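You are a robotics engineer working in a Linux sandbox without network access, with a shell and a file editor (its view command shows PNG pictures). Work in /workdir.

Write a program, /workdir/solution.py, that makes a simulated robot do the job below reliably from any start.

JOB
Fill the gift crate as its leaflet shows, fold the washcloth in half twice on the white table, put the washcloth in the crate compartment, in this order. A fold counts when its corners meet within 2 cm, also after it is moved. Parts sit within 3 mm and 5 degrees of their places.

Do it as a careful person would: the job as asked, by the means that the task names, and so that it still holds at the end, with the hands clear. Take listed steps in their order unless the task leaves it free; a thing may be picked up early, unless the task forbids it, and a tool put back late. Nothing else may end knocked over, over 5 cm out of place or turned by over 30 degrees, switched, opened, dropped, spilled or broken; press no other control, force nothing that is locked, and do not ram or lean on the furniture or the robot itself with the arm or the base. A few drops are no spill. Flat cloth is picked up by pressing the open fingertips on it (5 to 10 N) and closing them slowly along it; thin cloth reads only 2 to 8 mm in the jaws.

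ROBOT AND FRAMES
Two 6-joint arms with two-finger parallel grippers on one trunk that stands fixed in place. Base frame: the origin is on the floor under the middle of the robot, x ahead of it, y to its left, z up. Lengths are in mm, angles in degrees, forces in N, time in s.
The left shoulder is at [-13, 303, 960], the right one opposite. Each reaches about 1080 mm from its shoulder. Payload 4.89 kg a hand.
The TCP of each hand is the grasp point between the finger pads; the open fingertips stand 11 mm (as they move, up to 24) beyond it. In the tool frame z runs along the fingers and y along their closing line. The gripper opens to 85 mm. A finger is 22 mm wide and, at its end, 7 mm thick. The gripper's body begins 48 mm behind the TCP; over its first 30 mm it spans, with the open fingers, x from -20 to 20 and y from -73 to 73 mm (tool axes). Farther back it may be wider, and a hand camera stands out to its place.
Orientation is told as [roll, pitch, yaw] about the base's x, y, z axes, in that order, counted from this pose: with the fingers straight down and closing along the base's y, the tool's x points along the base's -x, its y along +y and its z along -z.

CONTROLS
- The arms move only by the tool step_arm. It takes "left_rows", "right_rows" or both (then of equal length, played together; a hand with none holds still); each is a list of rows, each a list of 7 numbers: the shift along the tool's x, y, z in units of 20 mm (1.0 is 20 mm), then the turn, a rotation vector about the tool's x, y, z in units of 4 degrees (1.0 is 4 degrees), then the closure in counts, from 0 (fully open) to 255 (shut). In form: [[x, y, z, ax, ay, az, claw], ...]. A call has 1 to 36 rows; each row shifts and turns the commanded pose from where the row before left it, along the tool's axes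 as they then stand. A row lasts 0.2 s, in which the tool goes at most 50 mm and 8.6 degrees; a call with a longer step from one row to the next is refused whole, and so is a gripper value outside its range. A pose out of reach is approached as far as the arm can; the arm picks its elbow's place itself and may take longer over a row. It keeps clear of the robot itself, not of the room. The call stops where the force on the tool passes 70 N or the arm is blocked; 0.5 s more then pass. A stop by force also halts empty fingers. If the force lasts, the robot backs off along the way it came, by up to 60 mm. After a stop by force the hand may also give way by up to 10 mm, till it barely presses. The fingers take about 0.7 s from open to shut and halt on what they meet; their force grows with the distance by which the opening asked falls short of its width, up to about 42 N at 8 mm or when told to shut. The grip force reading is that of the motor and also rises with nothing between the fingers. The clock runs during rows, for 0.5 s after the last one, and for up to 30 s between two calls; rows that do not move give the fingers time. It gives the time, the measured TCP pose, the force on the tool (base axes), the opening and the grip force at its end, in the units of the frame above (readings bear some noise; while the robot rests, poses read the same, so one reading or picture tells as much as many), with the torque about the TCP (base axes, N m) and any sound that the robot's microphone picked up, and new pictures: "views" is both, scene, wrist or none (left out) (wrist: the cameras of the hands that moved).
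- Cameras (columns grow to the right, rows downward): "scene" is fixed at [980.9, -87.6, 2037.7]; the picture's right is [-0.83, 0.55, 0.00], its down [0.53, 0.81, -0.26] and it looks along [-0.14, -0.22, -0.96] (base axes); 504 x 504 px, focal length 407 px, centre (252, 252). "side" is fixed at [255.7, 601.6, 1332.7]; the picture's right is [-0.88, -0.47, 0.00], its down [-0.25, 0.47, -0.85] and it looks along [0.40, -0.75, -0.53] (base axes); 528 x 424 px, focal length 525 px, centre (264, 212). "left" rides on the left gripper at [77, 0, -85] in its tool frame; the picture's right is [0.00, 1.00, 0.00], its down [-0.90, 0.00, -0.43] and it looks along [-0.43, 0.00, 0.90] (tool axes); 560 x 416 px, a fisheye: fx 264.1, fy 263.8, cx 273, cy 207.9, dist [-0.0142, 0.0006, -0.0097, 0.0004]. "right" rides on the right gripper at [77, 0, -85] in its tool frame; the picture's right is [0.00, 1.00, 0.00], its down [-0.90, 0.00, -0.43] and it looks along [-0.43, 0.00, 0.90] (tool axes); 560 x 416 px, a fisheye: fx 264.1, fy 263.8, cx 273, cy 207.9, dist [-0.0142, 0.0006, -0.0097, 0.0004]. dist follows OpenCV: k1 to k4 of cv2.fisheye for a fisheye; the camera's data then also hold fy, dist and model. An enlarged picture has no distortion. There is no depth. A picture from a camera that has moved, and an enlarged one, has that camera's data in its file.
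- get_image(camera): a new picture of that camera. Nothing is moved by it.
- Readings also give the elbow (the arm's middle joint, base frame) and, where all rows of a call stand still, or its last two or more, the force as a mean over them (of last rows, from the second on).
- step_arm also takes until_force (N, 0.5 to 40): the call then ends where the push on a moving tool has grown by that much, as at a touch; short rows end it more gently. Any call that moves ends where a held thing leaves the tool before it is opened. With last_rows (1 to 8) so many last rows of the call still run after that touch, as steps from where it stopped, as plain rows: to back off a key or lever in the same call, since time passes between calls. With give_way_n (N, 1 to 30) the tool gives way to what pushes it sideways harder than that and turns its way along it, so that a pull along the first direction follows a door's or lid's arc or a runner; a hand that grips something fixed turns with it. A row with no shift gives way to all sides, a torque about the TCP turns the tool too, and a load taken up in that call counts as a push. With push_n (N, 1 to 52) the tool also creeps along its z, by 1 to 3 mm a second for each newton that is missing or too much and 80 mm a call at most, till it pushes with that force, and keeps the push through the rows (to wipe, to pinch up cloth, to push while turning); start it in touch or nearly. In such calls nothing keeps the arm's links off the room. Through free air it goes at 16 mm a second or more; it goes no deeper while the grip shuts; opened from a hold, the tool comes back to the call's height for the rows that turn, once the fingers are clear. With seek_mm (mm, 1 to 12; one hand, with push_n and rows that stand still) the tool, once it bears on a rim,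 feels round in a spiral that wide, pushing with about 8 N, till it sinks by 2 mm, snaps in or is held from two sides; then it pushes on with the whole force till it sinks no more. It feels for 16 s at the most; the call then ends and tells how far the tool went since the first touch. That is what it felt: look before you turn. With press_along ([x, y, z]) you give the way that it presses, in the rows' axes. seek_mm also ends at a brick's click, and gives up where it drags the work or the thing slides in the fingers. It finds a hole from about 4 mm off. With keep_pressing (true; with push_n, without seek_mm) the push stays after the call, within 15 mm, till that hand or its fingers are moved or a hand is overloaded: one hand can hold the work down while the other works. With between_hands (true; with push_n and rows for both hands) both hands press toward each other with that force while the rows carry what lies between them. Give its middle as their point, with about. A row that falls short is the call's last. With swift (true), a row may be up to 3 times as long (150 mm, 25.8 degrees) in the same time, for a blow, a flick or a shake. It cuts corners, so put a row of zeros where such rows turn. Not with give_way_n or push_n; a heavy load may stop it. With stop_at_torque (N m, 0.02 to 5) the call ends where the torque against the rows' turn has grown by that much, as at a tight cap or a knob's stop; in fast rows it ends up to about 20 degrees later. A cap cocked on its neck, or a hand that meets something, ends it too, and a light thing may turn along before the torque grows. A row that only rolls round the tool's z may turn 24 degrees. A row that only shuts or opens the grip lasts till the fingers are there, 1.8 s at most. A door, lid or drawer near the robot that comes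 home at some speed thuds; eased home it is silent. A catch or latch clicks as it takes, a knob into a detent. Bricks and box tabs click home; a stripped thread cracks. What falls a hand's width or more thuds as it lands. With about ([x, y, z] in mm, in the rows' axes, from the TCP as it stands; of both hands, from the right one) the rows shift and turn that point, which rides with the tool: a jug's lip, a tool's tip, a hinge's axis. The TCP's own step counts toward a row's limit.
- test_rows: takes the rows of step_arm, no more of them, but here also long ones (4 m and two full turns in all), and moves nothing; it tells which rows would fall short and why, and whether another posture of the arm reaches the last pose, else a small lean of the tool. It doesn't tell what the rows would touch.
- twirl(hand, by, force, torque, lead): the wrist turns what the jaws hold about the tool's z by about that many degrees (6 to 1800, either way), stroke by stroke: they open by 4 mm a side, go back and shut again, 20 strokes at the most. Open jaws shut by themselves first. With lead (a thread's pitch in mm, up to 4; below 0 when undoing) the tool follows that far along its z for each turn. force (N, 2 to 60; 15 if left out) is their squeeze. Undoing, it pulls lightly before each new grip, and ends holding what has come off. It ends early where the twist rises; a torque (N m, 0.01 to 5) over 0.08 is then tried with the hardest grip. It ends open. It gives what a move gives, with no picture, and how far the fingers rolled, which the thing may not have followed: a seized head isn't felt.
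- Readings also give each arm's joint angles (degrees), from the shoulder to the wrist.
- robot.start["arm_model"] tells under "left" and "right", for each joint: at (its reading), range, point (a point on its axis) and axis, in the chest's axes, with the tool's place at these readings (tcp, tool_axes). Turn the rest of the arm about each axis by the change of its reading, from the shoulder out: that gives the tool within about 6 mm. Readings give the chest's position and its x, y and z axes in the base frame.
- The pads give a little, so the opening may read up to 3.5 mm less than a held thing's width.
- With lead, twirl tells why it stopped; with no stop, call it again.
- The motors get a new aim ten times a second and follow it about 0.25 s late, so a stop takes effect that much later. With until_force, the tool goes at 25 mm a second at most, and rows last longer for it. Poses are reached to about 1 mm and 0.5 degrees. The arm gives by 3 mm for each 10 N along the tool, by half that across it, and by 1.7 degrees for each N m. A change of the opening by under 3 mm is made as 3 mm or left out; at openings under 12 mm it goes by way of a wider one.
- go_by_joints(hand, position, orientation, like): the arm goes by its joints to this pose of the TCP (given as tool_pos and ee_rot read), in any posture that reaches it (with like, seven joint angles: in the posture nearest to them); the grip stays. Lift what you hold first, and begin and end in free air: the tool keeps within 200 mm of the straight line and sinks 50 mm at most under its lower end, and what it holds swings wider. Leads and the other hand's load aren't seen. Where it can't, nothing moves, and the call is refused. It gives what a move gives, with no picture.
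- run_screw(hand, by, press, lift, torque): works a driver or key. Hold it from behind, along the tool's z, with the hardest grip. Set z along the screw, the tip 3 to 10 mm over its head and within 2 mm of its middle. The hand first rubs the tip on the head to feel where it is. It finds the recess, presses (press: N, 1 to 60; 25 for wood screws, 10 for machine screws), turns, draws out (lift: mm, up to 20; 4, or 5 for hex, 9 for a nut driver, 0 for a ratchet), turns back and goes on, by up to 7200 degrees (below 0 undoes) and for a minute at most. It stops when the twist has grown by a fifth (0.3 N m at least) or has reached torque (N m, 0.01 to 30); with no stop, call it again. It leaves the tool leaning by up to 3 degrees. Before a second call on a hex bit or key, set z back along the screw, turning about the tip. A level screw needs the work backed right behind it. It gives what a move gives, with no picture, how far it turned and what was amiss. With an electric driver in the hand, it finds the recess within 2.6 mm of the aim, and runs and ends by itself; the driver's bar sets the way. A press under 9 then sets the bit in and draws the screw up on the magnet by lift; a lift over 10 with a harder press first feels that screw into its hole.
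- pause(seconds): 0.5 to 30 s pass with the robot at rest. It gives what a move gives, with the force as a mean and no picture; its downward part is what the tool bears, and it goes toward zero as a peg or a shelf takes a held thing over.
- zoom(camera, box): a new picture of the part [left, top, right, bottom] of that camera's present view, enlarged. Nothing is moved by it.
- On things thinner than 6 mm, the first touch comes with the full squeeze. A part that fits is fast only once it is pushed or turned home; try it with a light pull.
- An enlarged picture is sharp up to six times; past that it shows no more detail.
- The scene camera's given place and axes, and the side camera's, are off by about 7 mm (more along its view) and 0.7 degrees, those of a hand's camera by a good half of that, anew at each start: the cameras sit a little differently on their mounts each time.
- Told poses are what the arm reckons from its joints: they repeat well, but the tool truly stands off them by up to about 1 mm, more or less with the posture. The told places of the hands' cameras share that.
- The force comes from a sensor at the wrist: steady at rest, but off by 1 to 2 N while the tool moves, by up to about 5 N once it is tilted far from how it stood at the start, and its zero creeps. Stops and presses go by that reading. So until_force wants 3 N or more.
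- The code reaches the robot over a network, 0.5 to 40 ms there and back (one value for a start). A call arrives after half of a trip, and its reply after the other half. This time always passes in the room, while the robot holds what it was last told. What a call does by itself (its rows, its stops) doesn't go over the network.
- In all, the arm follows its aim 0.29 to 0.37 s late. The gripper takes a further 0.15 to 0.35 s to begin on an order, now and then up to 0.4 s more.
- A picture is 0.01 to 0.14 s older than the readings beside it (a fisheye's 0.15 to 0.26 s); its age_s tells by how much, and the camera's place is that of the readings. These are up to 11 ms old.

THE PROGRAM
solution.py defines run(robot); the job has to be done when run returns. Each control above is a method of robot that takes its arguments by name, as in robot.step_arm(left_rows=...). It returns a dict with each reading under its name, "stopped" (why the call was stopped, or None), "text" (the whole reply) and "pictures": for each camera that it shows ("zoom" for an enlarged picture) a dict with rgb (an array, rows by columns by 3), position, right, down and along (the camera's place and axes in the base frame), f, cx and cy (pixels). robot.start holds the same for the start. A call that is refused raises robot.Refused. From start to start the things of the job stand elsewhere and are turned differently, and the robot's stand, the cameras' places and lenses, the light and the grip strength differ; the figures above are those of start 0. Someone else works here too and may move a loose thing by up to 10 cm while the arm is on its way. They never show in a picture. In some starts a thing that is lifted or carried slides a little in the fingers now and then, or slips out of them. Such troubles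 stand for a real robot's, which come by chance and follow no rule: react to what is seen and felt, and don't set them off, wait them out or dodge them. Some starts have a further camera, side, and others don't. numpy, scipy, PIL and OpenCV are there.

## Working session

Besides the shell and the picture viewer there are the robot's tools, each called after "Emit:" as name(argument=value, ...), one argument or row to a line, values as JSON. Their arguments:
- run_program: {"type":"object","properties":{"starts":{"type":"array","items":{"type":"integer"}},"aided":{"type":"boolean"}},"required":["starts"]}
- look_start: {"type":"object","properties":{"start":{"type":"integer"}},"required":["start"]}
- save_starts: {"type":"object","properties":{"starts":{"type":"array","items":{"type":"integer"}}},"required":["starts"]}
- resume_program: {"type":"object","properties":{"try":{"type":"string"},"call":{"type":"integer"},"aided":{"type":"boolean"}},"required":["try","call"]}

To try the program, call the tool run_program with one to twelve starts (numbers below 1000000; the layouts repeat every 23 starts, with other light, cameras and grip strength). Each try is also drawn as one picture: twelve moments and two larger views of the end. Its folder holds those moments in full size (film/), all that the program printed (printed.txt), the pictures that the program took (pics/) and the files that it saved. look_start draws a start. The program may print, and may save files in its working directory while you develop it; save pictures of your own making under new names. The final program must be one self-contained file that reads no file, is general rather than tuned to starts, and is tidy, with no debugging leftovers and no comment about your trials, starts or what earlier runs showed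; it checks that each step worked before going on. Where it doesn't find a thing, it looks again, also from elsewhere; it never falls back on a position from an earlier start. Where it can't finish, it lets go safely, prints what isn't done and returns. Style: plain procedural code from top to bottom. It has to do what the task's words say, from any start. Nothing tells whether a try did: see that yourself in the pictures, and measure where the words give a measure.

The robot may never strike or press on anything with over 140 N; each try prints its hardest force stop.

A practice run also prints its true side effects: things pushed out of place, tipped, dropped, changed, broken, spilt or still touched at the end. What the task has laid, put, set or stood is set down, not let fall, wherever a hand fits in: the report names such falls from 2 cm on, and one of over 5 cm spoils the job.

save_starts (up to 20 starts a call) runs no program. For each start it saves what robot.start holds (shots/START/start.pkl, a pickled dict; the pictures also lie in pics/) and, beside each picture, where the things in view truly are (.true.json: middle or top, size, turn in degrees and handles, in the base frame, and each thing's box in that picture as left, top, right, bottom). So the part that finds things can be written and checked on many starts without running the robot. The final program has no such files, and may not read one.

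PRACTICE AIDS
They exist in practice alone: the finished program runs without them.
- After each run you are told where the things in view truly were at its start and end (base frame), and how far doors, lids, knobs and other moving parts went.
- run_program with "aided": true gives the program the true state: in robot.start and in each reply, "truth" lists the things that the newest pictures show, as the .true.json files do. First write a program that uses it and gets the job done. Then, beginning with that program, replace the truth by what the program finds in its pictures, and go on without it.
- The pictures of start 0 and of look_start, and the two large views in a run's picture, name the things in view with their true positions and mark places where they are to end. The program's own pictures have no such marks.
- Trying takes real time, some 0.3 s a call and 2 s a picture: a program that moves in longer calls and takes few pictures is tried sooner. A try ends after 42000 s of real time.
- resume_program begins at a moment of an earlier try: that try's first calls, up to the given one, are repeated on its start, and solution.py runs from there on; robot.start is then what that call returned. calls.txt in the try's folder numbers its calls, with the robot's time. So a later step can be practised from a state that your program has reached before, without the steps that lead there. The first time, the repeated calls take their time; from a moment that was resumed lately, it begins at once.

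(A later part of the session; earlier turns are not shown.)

```bash
cd /workdir/dev; cat p/a_head.py p/b_geom.py p/c_move.py p/f_plan.py
```

```text
"""Fills the gift crate, folds the washcloth twice and lays it into the crate's compartment.

Places are in the table's axes: x from its front edge away from the robot, y along that edge to the left, z up.
A hand's pose is [x, y, z, yaw, roll, tilt]: the TCP, the heading across the closing line, and the leans about that
heading and about the closing line. A thing's pose is a 4 x 4 matrix with its origin in the middle of its foot.
"""
import cv2
import numpy as np
from scipy.ndimage import gaussian_filter1d, maximum_filter1d
from scipy.spatial.transform import Rotation

HANDS = ('left', 'right')
SIDE = {'left': 1, 'right': -1}
UP = np.array([0.0, 0.0, 1.0])
RISE = np.array([0.0, 0.0, 1.0, 0.0, 0.0, 0.0])
DOWN = np.diag([-1.0, 1.0, -1.0])
TABLE = 740.0       # height of the white table
WALL = 322.0        # the room's wall runs this far to the right of the crate's middle
CLOTH = 280.0       # side of the washcloth
STRETCH = 785.0     # longest span from shoulder to wrist that is planned with

# The parts in the leaflet's order: size, height at which each is gripped, and its seat in the crate's axes.
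SIZE = {'dish': (90, 56, 20), 'soap': (72, 45, 25), 'jar': (42, 42, 56), 'tablet': (48, 48, 24), 'vial': (26, 26, 64)}
GRIP_AT = {'dish': 15, 'soap': 17, 'jar': 38, 'tablet': 17, 'vial': 37}
SEAT = {'dish': (-40, -74, 12), 'jar': (46, -60, 12), 'tablet': (46, -132, 12), 'vial': (-40, -148, 12)}
DRUMS = {'jar': ((0, 44, 21), (44, 55.4, 20.7)), 'tablet': ((0, 23.4, 23.8),), 'vial': ((0, 44, 13), (52, 64, 9))}

# The crate's walls, divider, insert and floor: x from, to, y from, to, and height.
CRATE = ((-100, -94, -180, 180, 34), (94, 100, -180, 180, 34), (-100, 100, -180, -174, 34), (-100, 100, 174, 180, 34),
         (-94, 94, -20, -15, 26), (-94, 94, -174, -20, 20), (-94, 94, -15, 174, 6))

# Colours against the white of the table: hue from, to, and least strength.
COLOUR = {'dish': (-62, -25, 0.22), 'soap': (-88, -65, 0.3), 'jar': (50, 95, 0.11), 'tablet': (10, 42, 0.22),
          'vial': (-168, -125, 0.16), 'crate': (-69, -46, 0.15), 'cloth': (160, 195, 0.22)}

chance = np.random.default_rng(0)
aim = {}            # pose that each hand was last sent to
jaws = {}           # commanded opening of each hand
now = {}            # newest readings
mount = {}          # how each camera sits off its told pose
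white = {}          # what white looks like to each camera
wood = {}           # how red the crate's wood looks to each camera
table = {}          # the turn from the robot's axes to the table's, and where the front edge runs
world = {}          # pose of each thing as last seen
seated = {}         # pose, in the crate's axes, of each part that sits in its seat


# ---------------------------------------------------------------- geometry

def unit(v):
    return v / np.maximum(np.linalg.norm(v, axis=-1, keepdims=True), 1e-9)


def heading(v):
    return np.degrees(np.arctan2(v[1], v[0]))


def toward(angle):
    return np.array([np.cos(np.radians(angle)), np.sin(np.radians(angle)), 0.0])


def wrapped(angle, period=360):
    return (angle + period / 2) % period - period / 2


def placed(position, turn=(0, 0, 0)):
    """The 4 x 4 matrix of a position and a rotation vector in degrees."""
    matrix = np.eye(4)
    matrix[:3, :3] = Rotation.from_rotvec(turn, degrees=True).as_matrix()
    matrix[:3, 3] = position
    return matrix


def carried(matrix, points):
    return np.asarray(points, float) @ matrix[:3, :3].T + matrix[:3, 3]


def frame(pose):
    matrix = placed(pose[:3])
    matrix[:3, :3] = Rotation.from_euler('ZXY', [pose[3], pose[4], -pose[5]], degrees=True).as_matrix() @ DOWN
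    return matrix


def pose_of(matrix):
    yaw, roll, pitch = Rotation.from_matrix(matrix[:3, :3] @ DOWN).as_euler('ZXY', degrees=True)
    return np.array([*matrix[:3, 3], yaw, roll, -pitch])


def tip_length(width):
    return np.interp(width, [0, 20, 40, 60, 85], [24, 23.6, 22, 18.5, 11])


def tip_pose(point, yaw, roll=0, tilt=0, width=0):
    """The pose that has the middle between the fingertips at the point."""
    pose = np.array([*point, yaw, roll, tilt], float)
    pose[:3] -= tip_length(width) * frame(pose)[:3, 2]
    return pose


def hand_points(width):
    """Points on the skin of the fingers, the gripper's body and its camera, in tool axes."""
    tip = tip_length(width)
    fingers = [(x * half, side * (width / 2 + y * thick), tip - back)
               for back, half, thick in ((0, 11, 8), (5, 11, 10), (16, 11, 12), (28, 13, 16), (38, 14, 22), (50, 20, 32))
               for x in (-1, 0, 1) for y in (0, 1) for side in (-1, 1)]
    body = [(x * deep, y * wide, z) for z, deep, wide in ((-48, 20, 66), (-78, 38, 66), (-120, 42, 42))
            for x in (-1, 0, 1) for y in (-1, -0.5, 0, 0.5, 1)]
    camera = [(x, y, z) for x in (55, 100) for y in (-24, 0, 24) for z in (-72, -115)]
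    return np.array(fingers + body + camera)


OPEN_HAND = hand_points(70)


def shoulder(hand):
    return carried(table['axes'], [60, 420 * SIDE[hand], 960])


def nearest_hand(point):
    return min(HANDS, key=lambda hand: np.linalg.norm(shoulder(hand) - point))


def lead_hand():
    """The hand that does what one hand can do alone."""
    return nearest_hand(world['crate'][:3, 3])


def other_hand(hand):
    return 'left' if hand == 'right' else 'right'


def free_line():
    """The y of the middle of the table's free part, to the left of the crate."""
    return max(world['crate'][1, 3] + 365, shoulder('left')[1] - 480)


def cramped():
    """Whether the right arm stands so far off that both hands reach no more than the strip in front of the crate."""
    return lead_hand() == 'left'


def work_line():
    """The y at which the cloth is folded."""
    return shoulder('right')[1] + 125 if cramped() else free_line()


def arm_layout(hand, pose):
    """For a pose: the span from shoulder to wrist, the last joint's angle, the gap to the wall, and the forearm's end."""
    tool = frame(pose)
    wrist = tool[:3, 3] - 242 * tool[:3, 2]
    out = wrist - shoulder(hand)
    swing = heading(out) + SIDE[hand] * np.degrees(np.arcsin(134 / max(np.hypot(*out[:2]), 134)))
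    across = toward(swing + 90)
    forearm = wrist - 100 * unit(np.cross(tool[:3, 2], across)) + SIDE[hand] * 134 * across
    rightmost = min(forearm[1] - 70, wrist[1] - 62, carried(tool, OPEN_HAND)[:, 1].min())
    gap = rightmost - world['crate'][1, 3] + WALL if 'crate' in world else np.inf
    return np.linalg.norm(forearm - shoulder(hand)), swing - pose[3], gap, forearm


def reachable(hand, pose):
    span, last_joint, gap, forearm = arm_layout(hand, pose)
    off_table = forearm[2] > TABLE + 110 or forearm[0] < table['front'] - 60
    return span < STRETCH and abs(last_joint) < 165 and gap > 0 and off_table

# ---------------------------------------------------------------- motion

def measured(hand):
    turn = Rotation.from_euler('xyz', now[hand + '_ee_rot'], degrees=True).as_matrix() @ DOWN
    matrix = placed(now[hand + '_tool_pos'])
    matrix[:3, :3] = turn
    return table['axes'] @ matrix


def here(hand):
    pose = pose_of(measured(hand))
    pose[3] = aim[hand][3] + wrapped(pose[3] - aim[hand][3])
    return pose


def downward(hand):
    return [float(value) for value in -measured(hand)[2, :3]]


def closure(width):
    return float(np.clip((85 - width) * 3, 0, 255))


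def rows_through(hand, poses):
    rows, before = [], measured(hand)
    for pose in poses:
        step = np.linalg.inv(before) @ frame(pose)
        turn = Rotation.from_matrix(step[:3, :3]).as_rotvec(degrees=True)
        rows.append([*map(float, step[:3, 3] / 20), *map(float, turn / 4), closure(jaws[hand])])
        before = frame(pose)
    return rows


def in_bounds(hand, pose):
    """The pose, shifted where need be so that the arm reaches it and stays off the wall."""
    pose = np.array(pose, float)
    for _ in range(3):
        span, _, gap, _ = arm_layout(hand, pose)
        pose[:2] -= max(0, span - STRETCH - 18) * unit(pose[:2] - shoulder(hand)[:2])
        pose[1] += max(0, -gap)
    return pose


def steps_between(begin, end, step):
    """Even steps from one list of poses to another: none longer than step, none turning by more than a row can."""
    change = np.array(end) - begin
    count = max(1, np.linalg.norm(change[:, :3], axis=1).max() / step, np.linalg.norm(change[:, 3:], axis=1).max() / 7)
    return list(np.linspace(begin, end, int(np.ceil(count - 1e-6)) + 1)[1:])


def move(robot, *legs, step=40, width=None, **options):
    """Moves the hands through legs of the form {hand: pose}. Tells whether they got there without a stop."""
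    hands = list(legs[0])
    way = [np.array([here(hand) for hand in hands])]
    for leg in legs:
        for poses in steps_between(way[-1], [leg[hand] for hand in hands], step):
            way += steps_between(way[-1], [in_bounds(hand, pose) for hand, pose in zip(hands, poses)], 49)
    if width is not None:
        jaws.update({hand: width for hand in hands})
    for first in range(1, len(way), 36):
        chunk = dict(zip(hands, np.swapaxes(way[first:first + 36], 0, 1)))
        now.update(robot.step_arm(**{hand + '_rows': rows_through(hand, chunk[hand]) for hand in hands}, **options))
        aim.update({hand: chunk[hand][-1] for hand in hands})
        astray = any(np.linalg.norm(here(hand)[:3] - aim[hand][:3]) > 20 for hand in hands)
        LOG('move', [(h[0], aim[h].round(1).tolist(), (here(h) - aim[h]).round(1).tolist(), now[h + '_force'], now[h + '_moment'], now[h + '_grip_width']) for h in hands], (now['stopped'] or '')[:70], 'ASTRAY' * astray, NOISE())
        if now['stopped'] or astray:
            return False
    return True


def grip(robot, hands, width):
    jaws.update({hand: width for hand in hands})
    now.update(robot.step_arm(**{hand + '_rows': [[0, 0, 0, 0, 0, 0, closure(width)]] * 3 for hand in hands}))
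    LOG('grip', width, [(now[h + '_grip_width'], now[h + '_grip_force'], now[h + '_force']) for h in hands], NOISE())

# ---------------------------------------------------------------- planning

def clearance(points, apart_from=None):
    """The least distance from the points to the table, the crate, the leaflet behind it and the parts."""
    offset = points - world['crate'][:3, 3]
    gaps = [offset[:, 2].min(), (125 + 0.5 * offset[:, 2] - offset[:, 0]).min()]
    for middle, half, rounding in solids(apart_from):
        beyond = np.abs(carried(np.linalg.inv(middle), points)) - half + rounding * (1 - UP)
        flat = np.linalg.norm(np.maximum(beyond[:, :2], 0), axis=1) + np.minimum(beyond[:, :2].max(1), 0) - rounding
        gaps.append(np.where((flat > 0) & (beyond[:, 2] > 0), np.hypot(flat, beyond[:, 2]), np.maximum(flat, beyond[:, 2])).min())
    return min(gaps)


def body_points(name):
    """Points round a part's foot, middle and top, in its own axes."""
    x, y, height = SIZE[name]
    rims = [ring(0, 0, z, x / 2, 8) if name in DRUMS else oblong(-x / 2, x / 2, -y / 2, y / 2, z, 5) for z in (0, height / 2, height)]
    return np.vstack(rims)[:, :3]


def upright(name):
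    return world[name][2, 2] > 0.9999


def grip_width(name, spin, roll):
    return SIZE[name][2 if roll else 1 if spin % 180 == 0 else 0]


def grasp(name, spin, roll, tilt, shallow):
    """The tool's frame in the part's axes. With a roll of 90 degrees the fingers close on the part's top and foot."""
    lean, height = np.radians(abs(tilt)), SIZE[name][2] / 2 if roll else GRIP_AT[name]
    beyond = 13 if roll or abs(tilt) > 60 else np.clip((height - 9.5 - 11 * np.sin(lean)) / np.cos(lean), 2, 13)
    matrix = frame(tip_pose(UP * height, spin, roll, tilt, grip_width(name, spin, roll)))
    return matrix @ placed(UP * max(beyond - shallow, -4 if roll else -1))


def room_for(name, tool, width):
    """How well the leading hand fits at a place: its clearance, or below zero where it cannot go."""
    hand = lead_hand()
    if tool[2, 2] > -0.48 or abs(tool[2, 1]) > 0.5:
        return -1.0
    pose = pose_of(tool)
    if not reachable(hand, pose) or not reachable(hand, pose + 60 * RISE):
        return -1.0
    return min(clearance(carried(tool, hand_points(min(width, 85))), name), 9) - 0.004 * abs(pose[3] - heading(table['axes'][:, 0]))


def best_grasp(name, goals, shallow):
    """The best way to take a part and set it at one of the goals: the tool's frame at both ends, and the grip's width."""
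    def merit(tool, width, least):
        room = room_for(name, tool, width)
        if room <= least:
            return -np.inf
        lean = np.degrees(np.arcsin(np.hypot(*tool[:2, 2])))
        return room - 0.05 * lean - 0.002 * max(0, lean - 30) ** 2 - 9 * abs(tool[2, 1]) - 0.05 * width

    best, plan = -np.inf, None
    kinds = [((0, 180), 0), ((90, 270), 0)][:1 + (name == 'soap')]
    if name in DRUMS:
        kinds = [(range(0, 360, 15), roll) for roll in ((0,) if upright(name) else (0, 90))]
    for spins, roll in kinds:
        width = grip_width(name, spins[0], roll)
        for tilt in range(-150, 151, 15):
            takes = [world[name] @ grasp(name, spin, roll, tilt, shallow) for spin in spins]
            take = max(takes, key=lambda tool: merit(tool, width + 16, 2.5))
            if merit(take, width + 16, 2.5) > -np.inf:
                leave = max(goals @ grasp(name, spins[0], roll, tilt, shallow), key=lambda tool: merit(tool, width + 7, 1))
                score = merit(take, width + 16, 2.5) + merit(leave, width + 7, 1)
                if score > best:
                    best, plan = score, (take, leave, width)
    return plan


def seat_of(name):
    if name == 'soap':
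        return world['crate'] @ seated['dish'] @ placed(UP * 14)
    return world['crate'] @ placed(SEAT[name], (0, 0, 90))


def free_spot(name):
    """A place in front of the crate with the most room round it."""
    spots = [placed(world['crate'][:3, 3] + [-170, y, 0]) for y in range(-60, 260, 20)]
    return max(spots, key=lambda spot: clearance(carried(spot, ring(0, 0, 19, 45, 10)[:, :3]), name) + clearance(carried(spot, [60 * UP]), name))


def turned(pose, step):
    return np.array([pose @ placed((0, 0, 0), UP * yaw) for yaw in range(0, 360, step)])


def plan_for(name):
    """A grasp that takes the part to its seat; else one that stands it in the open; else one that lays it there.

    Gives the tool's frame at both ends, the grip's width, and whether it ends in the seat.
    """
    plan = upright(name) and best_grasp(name, turned(seat_of(name), 15 if name in DRUMS else 180), 0)
    if plan:
        return *plan, True
    spot = free_spot(name)
    choices = [turned(spot, 15)]
    if name in DRUMS and not upright(name):
        lying = turned(placed(UP * SIZE[name][0] / 2, (0, -90, 0)), 180)
        choices.append(np.vstack([spot @ placed((0, 0, 0), UP * yaw) @ lying for yaw in (0, -25, 25, -50, 50)]))
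    for goals in choices:
        for shallow in (0, 5, 10, 17):
            plan = best_grasp(name, goals, shallow)
            if plan:
                return *plan, False
    return None


def clear_of(tool, distance):
    """The pose that far up from the tool's frame, along the faces of its fingers."""
    return pose_of(placed(distance * unit(UP - tool[2, 1] * tool[:3, 1])) @ tool)


def way_between(name, held, width, start, end):
    """Legs that take a held part from over the start to over the end: low, but clear even if it slides in the fingers."""
    hand = lead_hand()
    points = np.vstack([carried(held, body_points(name)), hand_points(width)])
    way = np.array([in_bounds(hand, start + share * (end - start)) for share in np.linspace(0, 1, 21)])
    for pose in way:
        pose[2] -= carried(frame(pose), points)[:, 2].min() - TABLE - 24
        while min(clearance(carried(frame(pose - sag * RISE), points), name) for sag in (0, 8, 16)) < 11 and pose[2] < TABLE + 220:
            pose[2] += 3
    way[-1, 2] = max(way[-1, 2], end[2] + 35)
    way[:, 2] = maximum_filter1d(way[:, 2], 5)
    return [{hand: pose} for pose in way]
```

```bash
cd /workdir/dev; cat p/h_clothsee.py p/j_run.py p/dbg.py p/dbg2.py; cat p/d_see.py; ls /workdir/runs | tail -30
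```

```text
# ---------------------------------------------------------------- seeing the cloth

def outline_of(view, height):
    """The cloth's outline at that height over the table: counter-clockwise, with a point each millimetre."""
    grid, share = plan_view(view, 'cloth', world['crate'][:3, 3] + [-60, 300, 0], (300, 450), height, 1)
    mask = cv2.morphologyEx(np.uint8(cv2.GaussianBlur(share, (0, 0), 1) > 0.5), cv2.MORPH_OPEN, np.ones((5, 5)))
    contours = [each for each in cv2.findContours(mask, cv2.RETR_EXTERNAL, cv2.CHAIN_APPROX_NONE)[0] if cv2.contourArea(each) > 2000]
    if not contours:
        return None
    points = grid[0, 0, :2] + max(contours, key=cv2.contourArea)[::-1, 0]
    points = gaussian_filter1d(points, 1.5, axis=0, mode='wrap')
    length = np.cumsum(np.linalg.norm(points - np.roll(points, 1, axis=0), axis=1))
    along = np.arange(0, length[-1])
    return np.column_stack([*(np.interp(along, length, each, period=length[-1]) for each in points.T), 0 * along + TABLE + height])


def straight(points):
    """The line through a run of points: its middle, its direction, and how far the points stray from it."""
    middle = points.mean(0)
    way = np.linalg.svd(points - middle, full_matrices=False)[2][0]
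    return middle, way * np.sign(way @ (points[-1] - points[0])), np.std(np.cross(points - middle, way)[:, 2])


def corners_of(view):
    """The corners of the cloth's outline, with the edges toward either hand and a merit for being square and flat."""
    outline = outline_of(view, 4)
    if outline is None:
        return []
    ahead, behind = (unit(np.roll(outline, shift, axis=0) - outline) for shift in (-14, 14))
    sharpness = np.where(np.cross(ahead, behind)[:, 2] > 0, (ahead * behind).sum(1), -1)
    corners = []
    for index in np.flatnonzero((sharpness > -0.6) & (sharpness == maximum_filter1d(sharpness, 25, mode='wrap'))):
        runs = [outline.take(index + sign * np.arange(5, 29), axis=0, mode='wrap') for sign in (1, -1)]
        (a, right, stray), (b, left, other_stray) = map(straight, runs)
        beside = np.vstack([runs[0] - 6 * left, runs[1] - 6 * right])
        if np.cross(right, left)[2] < 0.5 or not in_sight(view, beside).all():
            continue
        point = a + right * np.cross(b - a, left)[2] / np.cross(right, left)[2]
        inside = point + np.mgrid[6:42:2, 6:42:2].T @ np.array([right, left])
        shade = np.log(sample(view['tones'], project(view, inside))[..., 0])
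        flaws = [abs(right @ left) * 2, stray + other_stray, np.linalg.norm(point - outline[index]) / 5, 25 * np.hypot(*np.gradient(shade)).mean()]
        corners.append({'point': point, 'left': left, 'right': right, 'merit': -sum(flaws), 'outline': outline})
    return corners


def corner_near(view, point, span):
    """The best corner within span of a point, if there is a fair one."""
    near = [each for each in corners_of(view) if np.linalg.norm(each['point'] - point) < span and each['merit'] > -5]
    return max(near, key=lambda each: each['merit'] - np.linalg.norm(each['point'] - point) / 15, default=None)


def best_pair(rights, lefts):
    """The two corners, for the right and the left hand, that are most likely the ends of one edge."""
    def merit(pair):
        right, left = pair
        length = np.linalg.norm(left['point'] - right['point'])
        way = (left['point'] - right['point']) / length
        bulge = np.cross(way, left['outline'] - left['point'])[:, 2].max()
        return (right['merit'] + left['merit'] + 3 * (right['left'] - left['right']) @ way + 4 * way[1]
                - max(180 - length, length - CLOTH, 0) / 10 - bulge / 12)

    pairs = [(right, left) for right in rights for left in lefts if np.linalg.norm(right['point'] - left['point']) > 120]
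    return max(pairs, key=merit, default=None)


def oblong_of(view, height):
    """The rectangle round the cloth: its pose with x pointing away from the robot, its size, and how well it is filled."""
    outline = outline_of(view, height)
    if outline is None:
        return None, np.zeros(2), 0.0
    yaw = wrapped(cv2.minAreaRect(np.float32(outline[:, :2]))[2], 90)
    pose = placed([*outline[:, :2].mean(0), TABLE], (0, 0, yaw))
    local = carried(np.linalg.inv(pose), outline)[:, :2]
    low, high = local.min(0), local.max(0)
    return pose @ placed([*(low + high) / 2, 0]), high - low, cv2.contourArea(np.float32(local)) / np.prod(high - low)


def open_corner(view, pose, size, side):
    """Where the open side of the doubled cloth meets its left (1) or right (-1) end, if that is to be seen."""
    outline = outline_of(view, 6)
    if outline is None:
        return None
    outline = outline[in_sight(view, outline - 5 * pose[:3, 0] + 5 * side * pose[:3, 1])]
    x, y = (carried(np.linalg.inv(pose), outline)[:, :2] * [1, -side] + size / 2).T
    on_side, on_end = x[(np.abs(y - 36) < 18) & (np.abs(x) < 25)], y[(np.abs(x - 28) < 18) & (np.abs(y) < 25)]
    if min(len(on_side), len(on_end)) < 12:
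        return None
    return carried(pose, [np.median(on_side) - size[0] / 2, side * (size[1] / 2 - np.median(on_end)), 0])

# ---------------------------------------------------------------- the job

def withdraw(robot):
    """Sets down what a hand may still hold, and lifts both hands clear."""
    for hand in HANDS:
        if now[hand + '_grip_width'] > jaws[hand] + 1.5:
            move(robot, {hand: here(hand) + RISE * (TABLE + 30 - here(hand)[2])}, step=5, until_force=4)
            grip(robot, [hand], min(now[hand + '_grip_width'] + 20, 85))
        move(robot, {hand: here(hand) + RISE * max(0, 960 - here(hand)[2])}, step=20)


def run(robot):
    for notes in (mount, white, wood, table, world, seated):
        notes.clear()
    table['axes'] = np.eye(4)
    now.update(robot.start)
    aim.update({hand: pose_of(measured(hand)) for hand in HANDS})
    jaws.update({hand: 85 for hand in HANDS})
    try:
        survey(robot)
        fill_crate(robot)
        calibrate_other(robot)
        put_cloth(robot)
        print('The crate is filled, and the washcloth lies folded in its compartment.')
    except Exception as trouble:
        LOG('FAILED', trouble)
        print('Stopped: %s. Not in place: %s.' % (trouble, ', '.join([name for name in SIZE if name not in seated] + ['washcloth'])))
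    withdraw(robot)
import os, re, time, pickle
_LOG = open('log.txt', 'w')
np.set_printoptions(suppress=True, precision=1, linewidth=250)
def LOG(*a): print('%.1f' % now.get('clock', 0), *a, file=_LOG, flush=True)
_F = {}
def FORCE(k):
    if _F.pop(k, 0): LOG('FORCED', k); return True
    return False
def START(): return int(re.findall(r'start(\d+)', os.getcwd())[0])
def TRUE(r, name):
    t = next((dict(t) for t in r.get('truth', []) if name in t['name']), None)
    for k in ('centre', 'top', 'own_corners'):
        if t and k in t: t[k] = carried(table['axes'], t[k]).round(1)
    if t and 'yaw' in t: t['yaw'] = round(t['yaw'] + heading(table['axes'][:, 0]), 1)
    return t
_TN = {'dish': 'dish', 'soap': 'honey', 'jar': 'jar', 'tablet': 'tablet', 'vial': 'vial', 'crate': 'gift crate'}
def TR(name, pose):
    t = TRUE(now, _TN[name])
    if t is None: return ''
    c = pose[:3, 3] + pose[:3, 2] * SIZE[name][2] / 2
    return 'ERR %s %s tilt %s' % ((c - t['centre']).round(1), '' if name in DRUMS else round(wrapped(heading(pose[:, 0]) - t['yaw'], 180), 1), t.get('tilt'))

def NOISE(): return ' '.join('!!' + l[:110] for l in now.get('text', '').split('\n') if re.search('sound|reach|heard|thud|left the', l))
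def INHAND(name):
    t = TRUE(now, _TN[name])
    return '' if t is None else 'TRUE in tool %s tilt %s' % (carried(np.linalg.inv(measured('right')), t['centre']), t.get('tilt'))

def OWN():
    t = TRUE(now, 'washcloth')
    return None if t is None else np.array(t['own_corners'])
def CERR(p):
    o = OWN()
    if o is None: return ''
    i = np.linalg.norm((o - p)[:, :2], axis=1).argmin(); return 'c%d %s' % (i, (p - o[i]).round(1))
_ORD = [0, 1, 2, 3]
def ORDER(o, tag):
    if tag == 'top of arc':
        low = sorted(np.argsort(o[:, 2])[:2], key=lambda i: o[i, 1]); high = sorted(np.argsort(o[:, 2])[2:], key=lambda i: o[i, 1])
        _ORD[:] = [low[0], high[0], high[1], low[1]]
    return _ORD
def CLOG(tag):
    o = OWN()
    if o is None: return LOG('CLOTH', tag, 'unseen')
    o = o[ORDER(o, tag)]
    D = o[:, None] - o[None]; t = TRUE(now, 'washcloth')
    LOG('CLOTH', tag, (o[0] - [table['front'], world['crate'][1, 3], 740]).astype(int).tolist(), (o[1:] - o[0]).astype(int).tolist(), 'max2d %.0f 3d %.0f' % (np.linalg.norm(D[..., :2], axis=2).max(), np.linalg.norm(D, axis=2).max()), 'open', t['lies_open'], 'top', t['top_z'] - 740)
def TRC(pose):
    t = TRUE(now, 'gift crate')
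    return '' if t is None else 'true %s %s' % (t.get('centre', t.get('top')), t.get('yaw'))
_look = look
_n = [0]
def look(robot, name, *a, **k):
    v = _look(robot, name, *a, **k)
    _n[0] += 1
    os.makedirs('v', exist_ok=True)
    raw = {q: v[q] for q in v if q not in ('tones', 'hue', 'strength', 'red', 'tensor', 'rgb')}
    raw['png'] = cv2.imencode('.png', v['rgb'])[1]
    pickle.dump((raw, {q: now[q] for q in now if q != 'pictures'}, dict(world), dict(mount), dict(white), dict(table)), open('v/%03d.pkl' % _n[0], 'wb'))
    LOG('look', _n[0], name)
    return v

# ---------------------------------------------------------------- pictures

def view_of(picture, name):
    """A picture with its camera's told pose, its colours and edges, and the state of the hand that took it."""
    told = placed(picture['position'])
    told[:3, :3] = np.transpose([picture['right'], picture['down'], picture['along']])
    view = dict(picture, name=name, told=table['axes'] @ told)
    if name in HANDS:
        view.update(tool=measured(name), width=now[name + '_grip_width'])
    rgb = cv2.GaussianBlur(picture['rgb'].astype(np.float32), (0, 0), 0.6) + 4
    if name not in white:
        pixels = rgb[::3, ::3][rgb[::3, ::3].max(2) < 250]
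        white[name] = np.median(pixels[pixels.min(1) > np.percentile(pixels.min(1), 75)], axis=0)
    rgb /= white[name]
    red, blue = np.log(rgb[..., 0] / rgb[..., 1]), np.log(rgb[..., 2] / rgb[..., 1])
    view.update(hue=np.degrees(np.arctan2(blue, red)), strength=np.hypot(red, blue) * (rgb.max(2) > 0.16))
    view['red'] = cv2.GaussianBlur(red, (0, 0), 1)
    if name not in wood and coloured(view, 'crate').mean() > 0.02:
        wood[name] = np.median(red[coloured(view, 'crate') > 0])
    root = np.sqrt(rgb)
    view['tones'] = np.dstack([root.mean(2), 2 * (root[..., 0] - root[..., 1]), 2 * (root[..., 2] - root[..., 1])])
    return view


def look(robot, name):
    if name in HANDS:
        robot.pause(seconds=0.5)
    now.update(robot.get_image(camera=name))
    return view_of(now['pictures'][name], name)


def covered(view, points):
    """The pixels that a convex thing with these points covers."""
    outline = cv2.convexHull(np.int32(project(view, points).round()))
    return cv2.fillConvexPoly(np.zeros(view['hue'].shape, np.uint8), outline, 1) > 0


def coloured(view, name):
    """Where the picture shows a thing's colour. The crate's shaded walls look like the dish, so they are left out."""
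    low, high, least = COLOUR[name]
    mask = ((view['hue'] - low) % 360 < high - low) & (view['strength'] > least)
    if name == 'dish':
        crate = covered(view, carried(world['crate'], np.vstack([oblong(-102, 102, -182, 182, z, 20) for z in (0, 34)])[:, :3]))
        floor = covered(view, carried(world['crate'], oblong(-88, 88, -168, 168, 12, 20)[:, :3]))
        mask &= view['red'] > wood[view['name']] * np.where(floor, 1.35, np.where(crate, np.inf, 1.0))
    return mask.astype(np.float32)


def eye(view):
    return view['told'] @ mount.get(view['name'], np.eye(4))


def project(view, points):
    x, y, z = np.moveaxis(carried(np.linalg.inv(eye(view)), points), -1, 0)
    if 'dist' in view:
        radius = np.hypot(x, y) + 1e-9
        angle = np.minimum(np.arctan2(radius, z), 1.4)
        scale = angle * np.polyval([*view['dist'][::-1], 1], angle ** 2) / radius
    else:
        scale = 1 / np.maximum(z, 1)
    return np.stack([view['cx'] + view['f'] * x * scale, view['cy'] + view.get('fy', view['f']) * y * scale], -1)


def sample(image, pixels):
    flat = pixels.reshape(-1, pixels.shape[-2], 2).astype(np.float32)
    values = cv2.remap(image, flat[..., 0], flat[..., 1], cv2.INTER_LINEAR)
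    return values.reshape(pixels.shape[:-1] + image.shape[2:])


def in_sight(view, points):
    """Which points lie inside the picture and not behind the camera's own gripper."""
    pixels = project(view, points)
    height, width = view['rgb'].shape[:2]
    seen = (np.abs(pixels - [width / 2, height / 2]) < [width / 2 - 5, height / 2 - 5]).all(-1)
    if 'dist' in view:
        seen &= np.linalg.norm(pixels - [view['cx'], view['cy']], axis=-1) < view['f']
    if 'tool' in view:
        to_tool = np.linalg.inv(view['tool'])
        origin = carried(to_tool, eye(view)[:3, 3])
        rays = carried(to_tool, points) - origin
        for plane in (12, 0, -12):
            share = (plane - origin[0]) / np.minimum(rays[..., 0], -1e-6)
            y, z = origin[1] + share * rays[..., 1], origin[2] + share * rays[..., 2]
            finger = (np.abs(y) > view['width'] / 2 - 1) & (z < tip_length(view['width']) + 2)
            finger &= np.abs(y) < view['width'] / 2 + 14 + 0.9 * (tip_length(view['width']) - z)
            seen &= ~((share < 1.02) & (finger | (z < -36)))
    return seen


# ---------------------------------------------------------------- shapes, as edge points with a direction each

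def line(a, b, pitch):
    a, b = np.array(a, float), np.array(b, float)
    count = max(2, int(np.linalg.norm(b - a) / pitch))
    points = a + (b - a) * ((np.arange(count) + 0.5) / count)[:, None]
    return np.hstack([points, np.tile(unit(b - a), (count, 1))])


def oblong(x0, x1, y0, y1, z, pitch):
    corners = [(x0, y0, z), (x1, y0, z), (x1, y1, z), (x0, y1, z)]
    return np.vstack([line(corners[i - 1], corners[i], pitch) for i in range(4)])


def ring(x, y, z, radius, pitch):
    count = int(2 * np.pi * radius / pitch)
    angle = 2 * np.pi * np.arange(count) / count
    cos, sin = np.cos(angle), np.sin(angle)
    return np.column_stack([x + radius * cos, y + radius * sin, z + 0 * cos, -sin, cos, 0 * cos])


def box_edges(x, y, height, origin, outline_only):
    """The edges of a box that can be seen from the origin."""
    centre, half = np.array([0, 0, height / 2]), np.array([x, y, height]) / 2
    edges = []
    for i, j, k in ((0, 1, 2), (1, 2, 0), (2, 0, 1)):
        for a in (-1, 1):
            for b in (-1, 1):
                faces = int(a * (origin - centre)[i] > half[i]) + int(b * (origin - centre)[j] > half[j])
                if faces == 1 or faces == 2 and not outline_only:
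                    middle = centre + a * half * np.eye(3)[i] + b * half * np.eye(3)[j]
                    edges.append(line(middle - (half[k] - 2) * np.eye(3)[k], middle + (half[k] - 2) * np.eye(3)[k], 3))
    return np.vstack(edges)


def drum_edges(drums, origin):
    """The edges of stacked cylinders (bottom, top, radius) that can be seen from the origin."""
    edges = []
    distance = np.hypot(*origin[:2])
    for drum in drums:
        bottom, top, radius = drum
        low, high = ring(0, 0, bottom, radius, 2.5), ring(0, 0, top, radius, 2.5)
        near = low[:, :2] @ origin[:2] > radius ** 2
        if drum is drums[-1]:
            shown = near | (origin[2] > top)
        else:
            shown = ~near & (origin[2] > top)
            for z in drums[-1][:2]:
                ray = high[:, :2] + (origin[:2] - high[:, :2]) * (z - top) / max(origin[2] - top, 1)
                shown &= np.hypot(*ray.T) > drums[-1][2] + 1
        edges += [low[near | (bottom == 0 > origin[2])], high[shown]]
        if distance > radius * 1.2:
            for side in (-1, 1):
                foot = radius * toward(heading(origin) + side * np.degrees(np.arccos(radius / distance)))
                edges.append(line(foot + UP * bottom, foot + UP * top, 2.5 * np.linalg.norm(origin) / distance))
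    return np.vstack(edges)


def edges_of(name, origin):
    """A thing's edges in its own axes, as far as they can be seen from the origin."""
    if name in DRUMS:
        return drum_edges(DRUMS[name], origin)
    if name == 'soap':
        return box_edges(70.6, 43.6, 24.2, origin, True)
    if name == 'dish':
        return np.vstack([box_edges(90, 56, 20, origin, False), oblong(-37, 37, -23.5, 23.5, 20, 3)])
    pockets = [ring(*SEAT[part][:2], 20, SIZE[part][0] / 2 + 1, 5) for part in DRUMS]
    return np.vstack([oblong(-100, 100, -180, 180, 34, 9), oblong(-94, 94, -174, 174, 34, 9), oblong(-69, -11, -120, -28, 20, 5),
                      line((-90, -20, 26), (90, -20, 26), 9), line((-90, -15, 26), (90, -15, 26), 9), *pockets])


def skin_of(name, origin):
    """Points on a thing that show its colour to the origin."""
    if name in ('jar', 'vial'):
        points = np.vstack([ring(0, 0, z, SIZE[name][0] / 2, 5) for z in (3, 8, 36, 41)])[:, :3]
        points = points[unit(origin - points) @ UP < 0.985]
        points = points[np.einsum('ij,ij->i', unit(points * [1, 1, 0]), unit(origin - points)) > 0.17]
        shoulder = ring(0, 0, 46, 12, 3)[:, :3]
        return points if name == 'jar' else np.vstack([points, shoulder[shoulder[:, :2] @ origin[:2] > 0]])
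    x, y, height = (200, 360, 20) if name == 'crate' else SIZE[name]
    share = 0.33 if name == 'tablet' else 0.42
    return np.array([(a * x * share, b * y * share, height) for a in np.linspace(-1, 1, 5) for b in np.linspace(-1, 1, 5)])


def finger_edges(width):
    """The outline of both open fingertips as the hand's camera sees it, in tool axes."""
    edges = []
    for side in (-1, 1):
        inner, outer, tip = side * width / 2, side * (width / 2 + 6), tip_length(width)
        edges += [line((11, inner + side, tip), (11, outer, tip), 0.8), line((10, inner, tip), (-10, inner, tip), 1.5),
                  line((-11, inner, tip - 2), (-11, inner, tip - 30), 2)]
    return np.vstack(edges)
020_start120
020_start121
020_start122
020_start123
020_start124
020_start125
020_start126
021_start12
021_start13
021_start14
021_start15
021_start16
021_start17
021_start18
021_start19
021_start20
021_start21
021_start22
023_start15
023_start19
023_start42
024_start111
024_start134
024_start157
024_start38
024_start42
024_start44
024_start45
024_start65
024_start88
```

```bash
cd /workdir/runs/024_start157; grep -n "calibrated" log.txt; awk '/calibrated/{f=1} f' log.txt | cut -c1-260 | head -70
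```

```text
12:18.0 calibrated 0.918046357615894 [2.4 0.4 1.3] [ 874.  -269.4] -0.4253128866473573
168:284.8 calibrated right 0.8360215053763441 [ 1.8 -0.6  4.2]
18.0 calibrated 0.918046357615894 [2.4 0.4 1.3] [ 874.  -269.4] -0.4253128866473573
23.1 move [('l', [717.8, -322.0, 973.8, -45.3, 0.0, 0.0], [0.1, -0.2, -0.3, -0.1, 0.0, 0.1], [-0.3, -0.1, -0.1], [0.03, -0.04, -0.01], 85.1)]   
23.1 look 5 left
23.1 front -255.0 step 0.25
23.1 spot dish left [774.3 -35.1 740. ] 61.6 q 0.47
23.1 spot soap left [ 687.6 -205.5  740. ] 108.7 q 0.94
23.1 spot jar left [ 726.9 -559.5  740. ] -171.3 q 0.80
23.1 spot tablet left [ 725.  -389.8  740. ] 87.4 q 0.87
23.1 spot vial left [ 652.7 -428.4  740. ] 51.9 q 0.65
23.1 PLAN dish (array([ 774.3,  -35.1,  768.7, -118.4,    0. ,   -0. ]), array([ 833.4, -343.1,  780.7,  -90.4,    0. ,   -0. ]), 56, True)
27.4 move [('l', [774.3, -35.1, 880.0, -118.4, 0.0, 0.0], [-0.8, 0.6, -1.0, 0.2, -0.2, -0.0], [0.2, -0.2, -0.2], [0.05, 0.01, 0.0], 72.4)]   
29.1 move [('l', [774.3, -35.1, 813.7, -118.4, 0.0, -0.0], [-0.4, -0.1, 0.5, 0.2, -0.2, 0.1], [0.1, 0.1, -0.1], [0.0, 0.01, 0.01], 72.4)]   
29.1 look 6 left
29.1 spot vial left [884.9  42.8 740. ] 169.8 q 0.02
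29.1 close dish [760.9 -21.5 740. ] 65.3 q 0.81 ERR [ 3.7 -0.4  0. ] -0.4 tilt 0
31.1 move [('l', [760.9, -21.5, 813.7, -114.7, 0.0, -0.0], [0.0, 0.1, -0.8, -0.2, 0.5, 0.3], [0.3, 0.4, -0.5], [-0.01, 0.05, 0.0], 72.4)]   
33.5 move [('l', [760.9, -21.5, 768.7, -114.7, 0.0, -0.0], [0.5, -0.1, 0.4, -0.2, 0.0, -0.3], [-0.1, -0.5, -0.3], [0.07, -0.01, 0.01], 72.4)]   
34.4 move [('l', [760.9, -21.5, 768.7, -114.7, 0.0, -0.0], [-0.2, 0.5, -0.5, -0.2, -0.1, 0.1], [0.6, -0.1, -0.4], [0.02, 0.08, 0.01], 72.4)]   
36.0 grip 47 [(56.0, 23.6, [0.2, -0.4, 0.2])] 
41.8 move [('l', [833.4, -343.1, 822.7, -90.4, 0.0, 0.0], [1.1, -0.1, -0.6, 0.1, 0.2, -0.2], [0.2, -0.1, -0.8], [0.0, 0.03, -0.01], 56.0)]   
41.8 look 7 left
41.8 track crate [ 874.3 -269.3] -0.41 q 0.79 true [ 874.2 -271.2  757. ] -90.3
43.7 move [('l', [833.8, -343.0, 822.1, -90.4, 0.0, 0.0], [-0.3, -0.3, -0.1, 0.1, -0.4, -0.1], [-0.1, 0.2, -0.5], [-0.01, -0.03, -0.01], 56.0)]   
45.4 move [('l', [833.8, -343.0, 798.7, -90.4, 0.0, 0.0], [0.2, 0.2, -0.2, 0.1, 0.0, 0.2], [0.2, -0.8, -0.3], [0.12, 0.02, 0.03], 56.0)]   
46.2 move [('l', [833.8, -343.0, 795.7, -90.4, 0.0, 0.0], [0.3, 0.2, 0.7, 0.1, 0.4, -0.2], [-0.2, 0.0, -0.5], [0.01, -0.05, 0.0], 56.0)]   
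49.5 move [('l', [833.8, -343.0, 776.7, -90.4, 0.0, -0.0], [0.4, -0.2, 4.0, 0.1, -0.3, 0.0], [-0.1, 0.3, 0.3], [-0.01, -0.05, 0.0], 56.0)] stopped in row 14 (left hand): the force on the tool changed by as muc  
49.5 lowered, above -0.0
51.1 grip 63 [(63.2, 0.0, [0.0, 0.2, -0.2])] 
52.4 move [('l', [834.4, -343.2, 825.7, -90.4, -0.3, -0.0], [-0.6, 0.2, 0.1, 0.0, 0.0, 0.0], [0.4, -0.5, -0.4], [0.09, 0.05, -0.02], 63.2)]   
53.8 move [('l', [831.4, -312.6, 896.8, -85.1, 0.0, 20.0], [0.5, 0.3, -0.4, 0.0, 0.3, 0.0], [0.0, -0.5, -0.7], [0.06, -0.06, 0.04], 85.1)]   
53.8 look 8 left
56.7 move [('l', [845.4, -356.2, 899.2, -48.9, 0.0, 0.0], [-0.9, -0.2, -0.1, -0.2, 0.1, -0.1], [-1.3, 0.3, 0.2], [-0.03, -0.18, -0.01], 85.1)]   
56.7 look 9 left
59.8 move [('l', [803.9, -337.6, 896.8, -10.6, 0.0, 20.0], [0.8, 0.1, -0.2, 0.3, -0.1, -0.4], [0.3, 0.2, 0.8], [-0.03, 0.07, 0.03], 85.1)]   
59.8 look 10 left
59.8 track crate [ 873.9 -269.2] -0.42 q 0.95 true [ 874.2 -271.2  757. ] -90.3
59.8 located dish [ 833.8 -343.5  762. ] lean 0 q 0.93 ERR [ 0.3  1.8 -0. ] 0.0 tilt 0
59.8 SEATED dish [-0.6 -0.4 -0. ] 0.2
59.8 PLAN soap (array([ 687.6, -205.5,  770.6,  -71.3,    0. ,   -0. ]), array([ 833.8, -343.5,  796.6,  -90.3,    0. ,   -0. ]), 45, True)
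78.0 move [('l', [687.6, -205.5, 880.0, -71.3, 0.0, 0.0], [-0.1, 0.2, -0.3, -0.0, 0.0, 0.4], [0.1, -0.3, 0.0], [0.05, 0.01, 0.01], 61.2)]   
79.5 move [('l', [687.6, -205.5, 818.6, -71.3, 0.0, -0.0], [0.5, -0.0, -0.1, -0.0, 0.1, -0.3], [0.0, -0.6, -0.1], [0.11, -0.01, 0.03], 61.2)]   
79.5 look 11 left
79.5 close soap [ 687.6 -205.2  740. ] 108.1 q 0.83 ERR [-0.2  1.5  0.5] -0.6 tilt 0
81.5 move [('l', [687.6, -205.2, 818.6, -71.9, 0.0, -0.0], [0.4, -0.1, -0.2, 0.0, 0.1, -0.3], [-0.3, 0.1, 0.0], [0.01, -0.04, 0.01], 61.2)]   
84.1 move [('l', [687.6, -205.2, 770.6, -71.9, 0.0, -0.0], [-0.0, 0.1, 0.2, 0.0, 0.0, 0.4], [0.0, -0.1, -0.4], [0.03, -0.01, 0.0], 61.2)]   
84.9 move [('l', [687.6, -205.2, 770.6, -71.9, 0.0, -0.0], [-0.0, 0.1, 0.3, 0.0, -0.3, 0.0], [0.0, 0.1, 0.0], [0.0, 0.0, 0.01], 61.2)]   
87.5 grip 36 [(45.2, 29.1, [0.0, 0.0, 1.8])] 
93.0 move [('l', [833.8, -343.5, 831.6, -90.3, 0.0, 0.0], [-0.9, -0.8, -0.4, -0.1, 0.2, 0.2], [-0.1, -0.1, -0.8], [-0.01, -0.03, -0.01], 45.2)]   
93.0 look 12 left
93.0 track crate [ 874.  -269.5] -0.37 q 0.90 true [ 874.2 -271.2  757. ] -90.3
94.9 move [('l', [833.9, -343.8, 831.2, -90.2, 0.0, 0.0], [0.6, -0.2, -0.1, -0.2, -0.1, -0.1], [-0.7, -0.5, -1.4], [0.05, -0.1, 0.0], 45.2)]   
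96.4 move [('l', [833.9, -343.8, 814.6, -90.2, 0.0, 0.0], [-0.0, -0.1, -0.2, 0.3, -0.2, -0.1], [0.2, 0.0, -0.9], [0.01, 0.02, 0.0], 45.2)]   
97.2 move [('l', [833.9, -343.8, 811.6, -90.2, 0.0, 0.0], [-0.0, 0.2, 0.7, -0.2, 0.2, 0.2], [-0.3, -0.4, -0.5], [0.06, -0.04, 0.0], 45.2)]   
100.5 move [('l', [833.9, -343.8, 792.6, -90.2, 0.0, -0.0], [-0.0, -0.1, 4.4, -0.2, 0.1, 0.0], [0.1, 0.3, 0.0], [-0.03, 0.01, 0.01], 45.2)] stopped in row 14 (left hand): the force on the tool changed by as muc  
100.5 lowered, above 0.4
102.1 grip 52 [(52.0, 0.1, [-0.1, -0.2, -0.2])] 
103.3 move [('l', [833.8, -344.0, 842.1, -90.4, 0.1, -0.0], [-0.3, 0.4, 0.2, 0.0, 0.0, 0.0], [-0.1, -0.4, -0.6], [0.07, 0.0, 0.01], 52.0)]   
105.8 move [('l', [829.7, -313.5, 913.7, -82.0, 0.0, 20.0], [-0.3, -1.4, 0.1, 0.2, 0.0, -0.2], [0.5, -0.4, -1.1], [0.06, -0.01, 0.02], 85.1)]   
105.8 look 13 left
109.8 move [('l', [846.3, -355.9, 916.1, -44.2, 0.0, 0.0], [0.7, 1.0, 0.2, -0.3, -0.1, 0.1], [-0.3, -0.6, -0.3], [0.08, -0.04, 0.0], 85.1)]   
109.8 look 14 left
113.1 move [('l', [803.2, -345.8, 913.7, 3.4, 0.0, 20.0], [-0.5, 0.0, 0.2, 0.2, 0.0, 0.0], [-0.1, 0.2, 0.5], [-0.05, -0.01, 0.01], 85.1)]   
113.1 look 15 left
113.1 track crate [ 874.1 -269.4] -0.43 q 0.99 true [ 874.2 -271.2  757. ] -90.3
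113.1 located soap [ 833.4 -343.9  778.9] lean 0 q 0.94 ERR [-0.1  1.4  0.9] 0.1 tilt 0
113.1 SEATED soap [-0.2  0.6  0.4] 0.1
113.1 PLAN jar (array([ 726.6, -557.3,  786.4,  -81.3,    0. ,   15. ]), array([ 918.1, -328.2,  798.4,  -45.4,    0. ,   15. ]), 42, True)
130.3 move [('l', [726.6, -557.3, 880.0, -81.3, 0.0, 15.0], [-0.5, -0.4, -0.3, 0.0, 0.2, 0.0], [-0.3, -0.2, -0.3], [0.04, -0.07, 0.01], 58.0)]   
131.5 move [('l', [726.6, -557.3, 844.4, -81.3, 0.0, 15.0], [0.8, 0.4, -0.1, 0.1, 0.2, 0.1], [-0.1, 0.1, -0.1], [0.01, -0.06, 0.02], 58.0)]   
131.5 look 16 left
```

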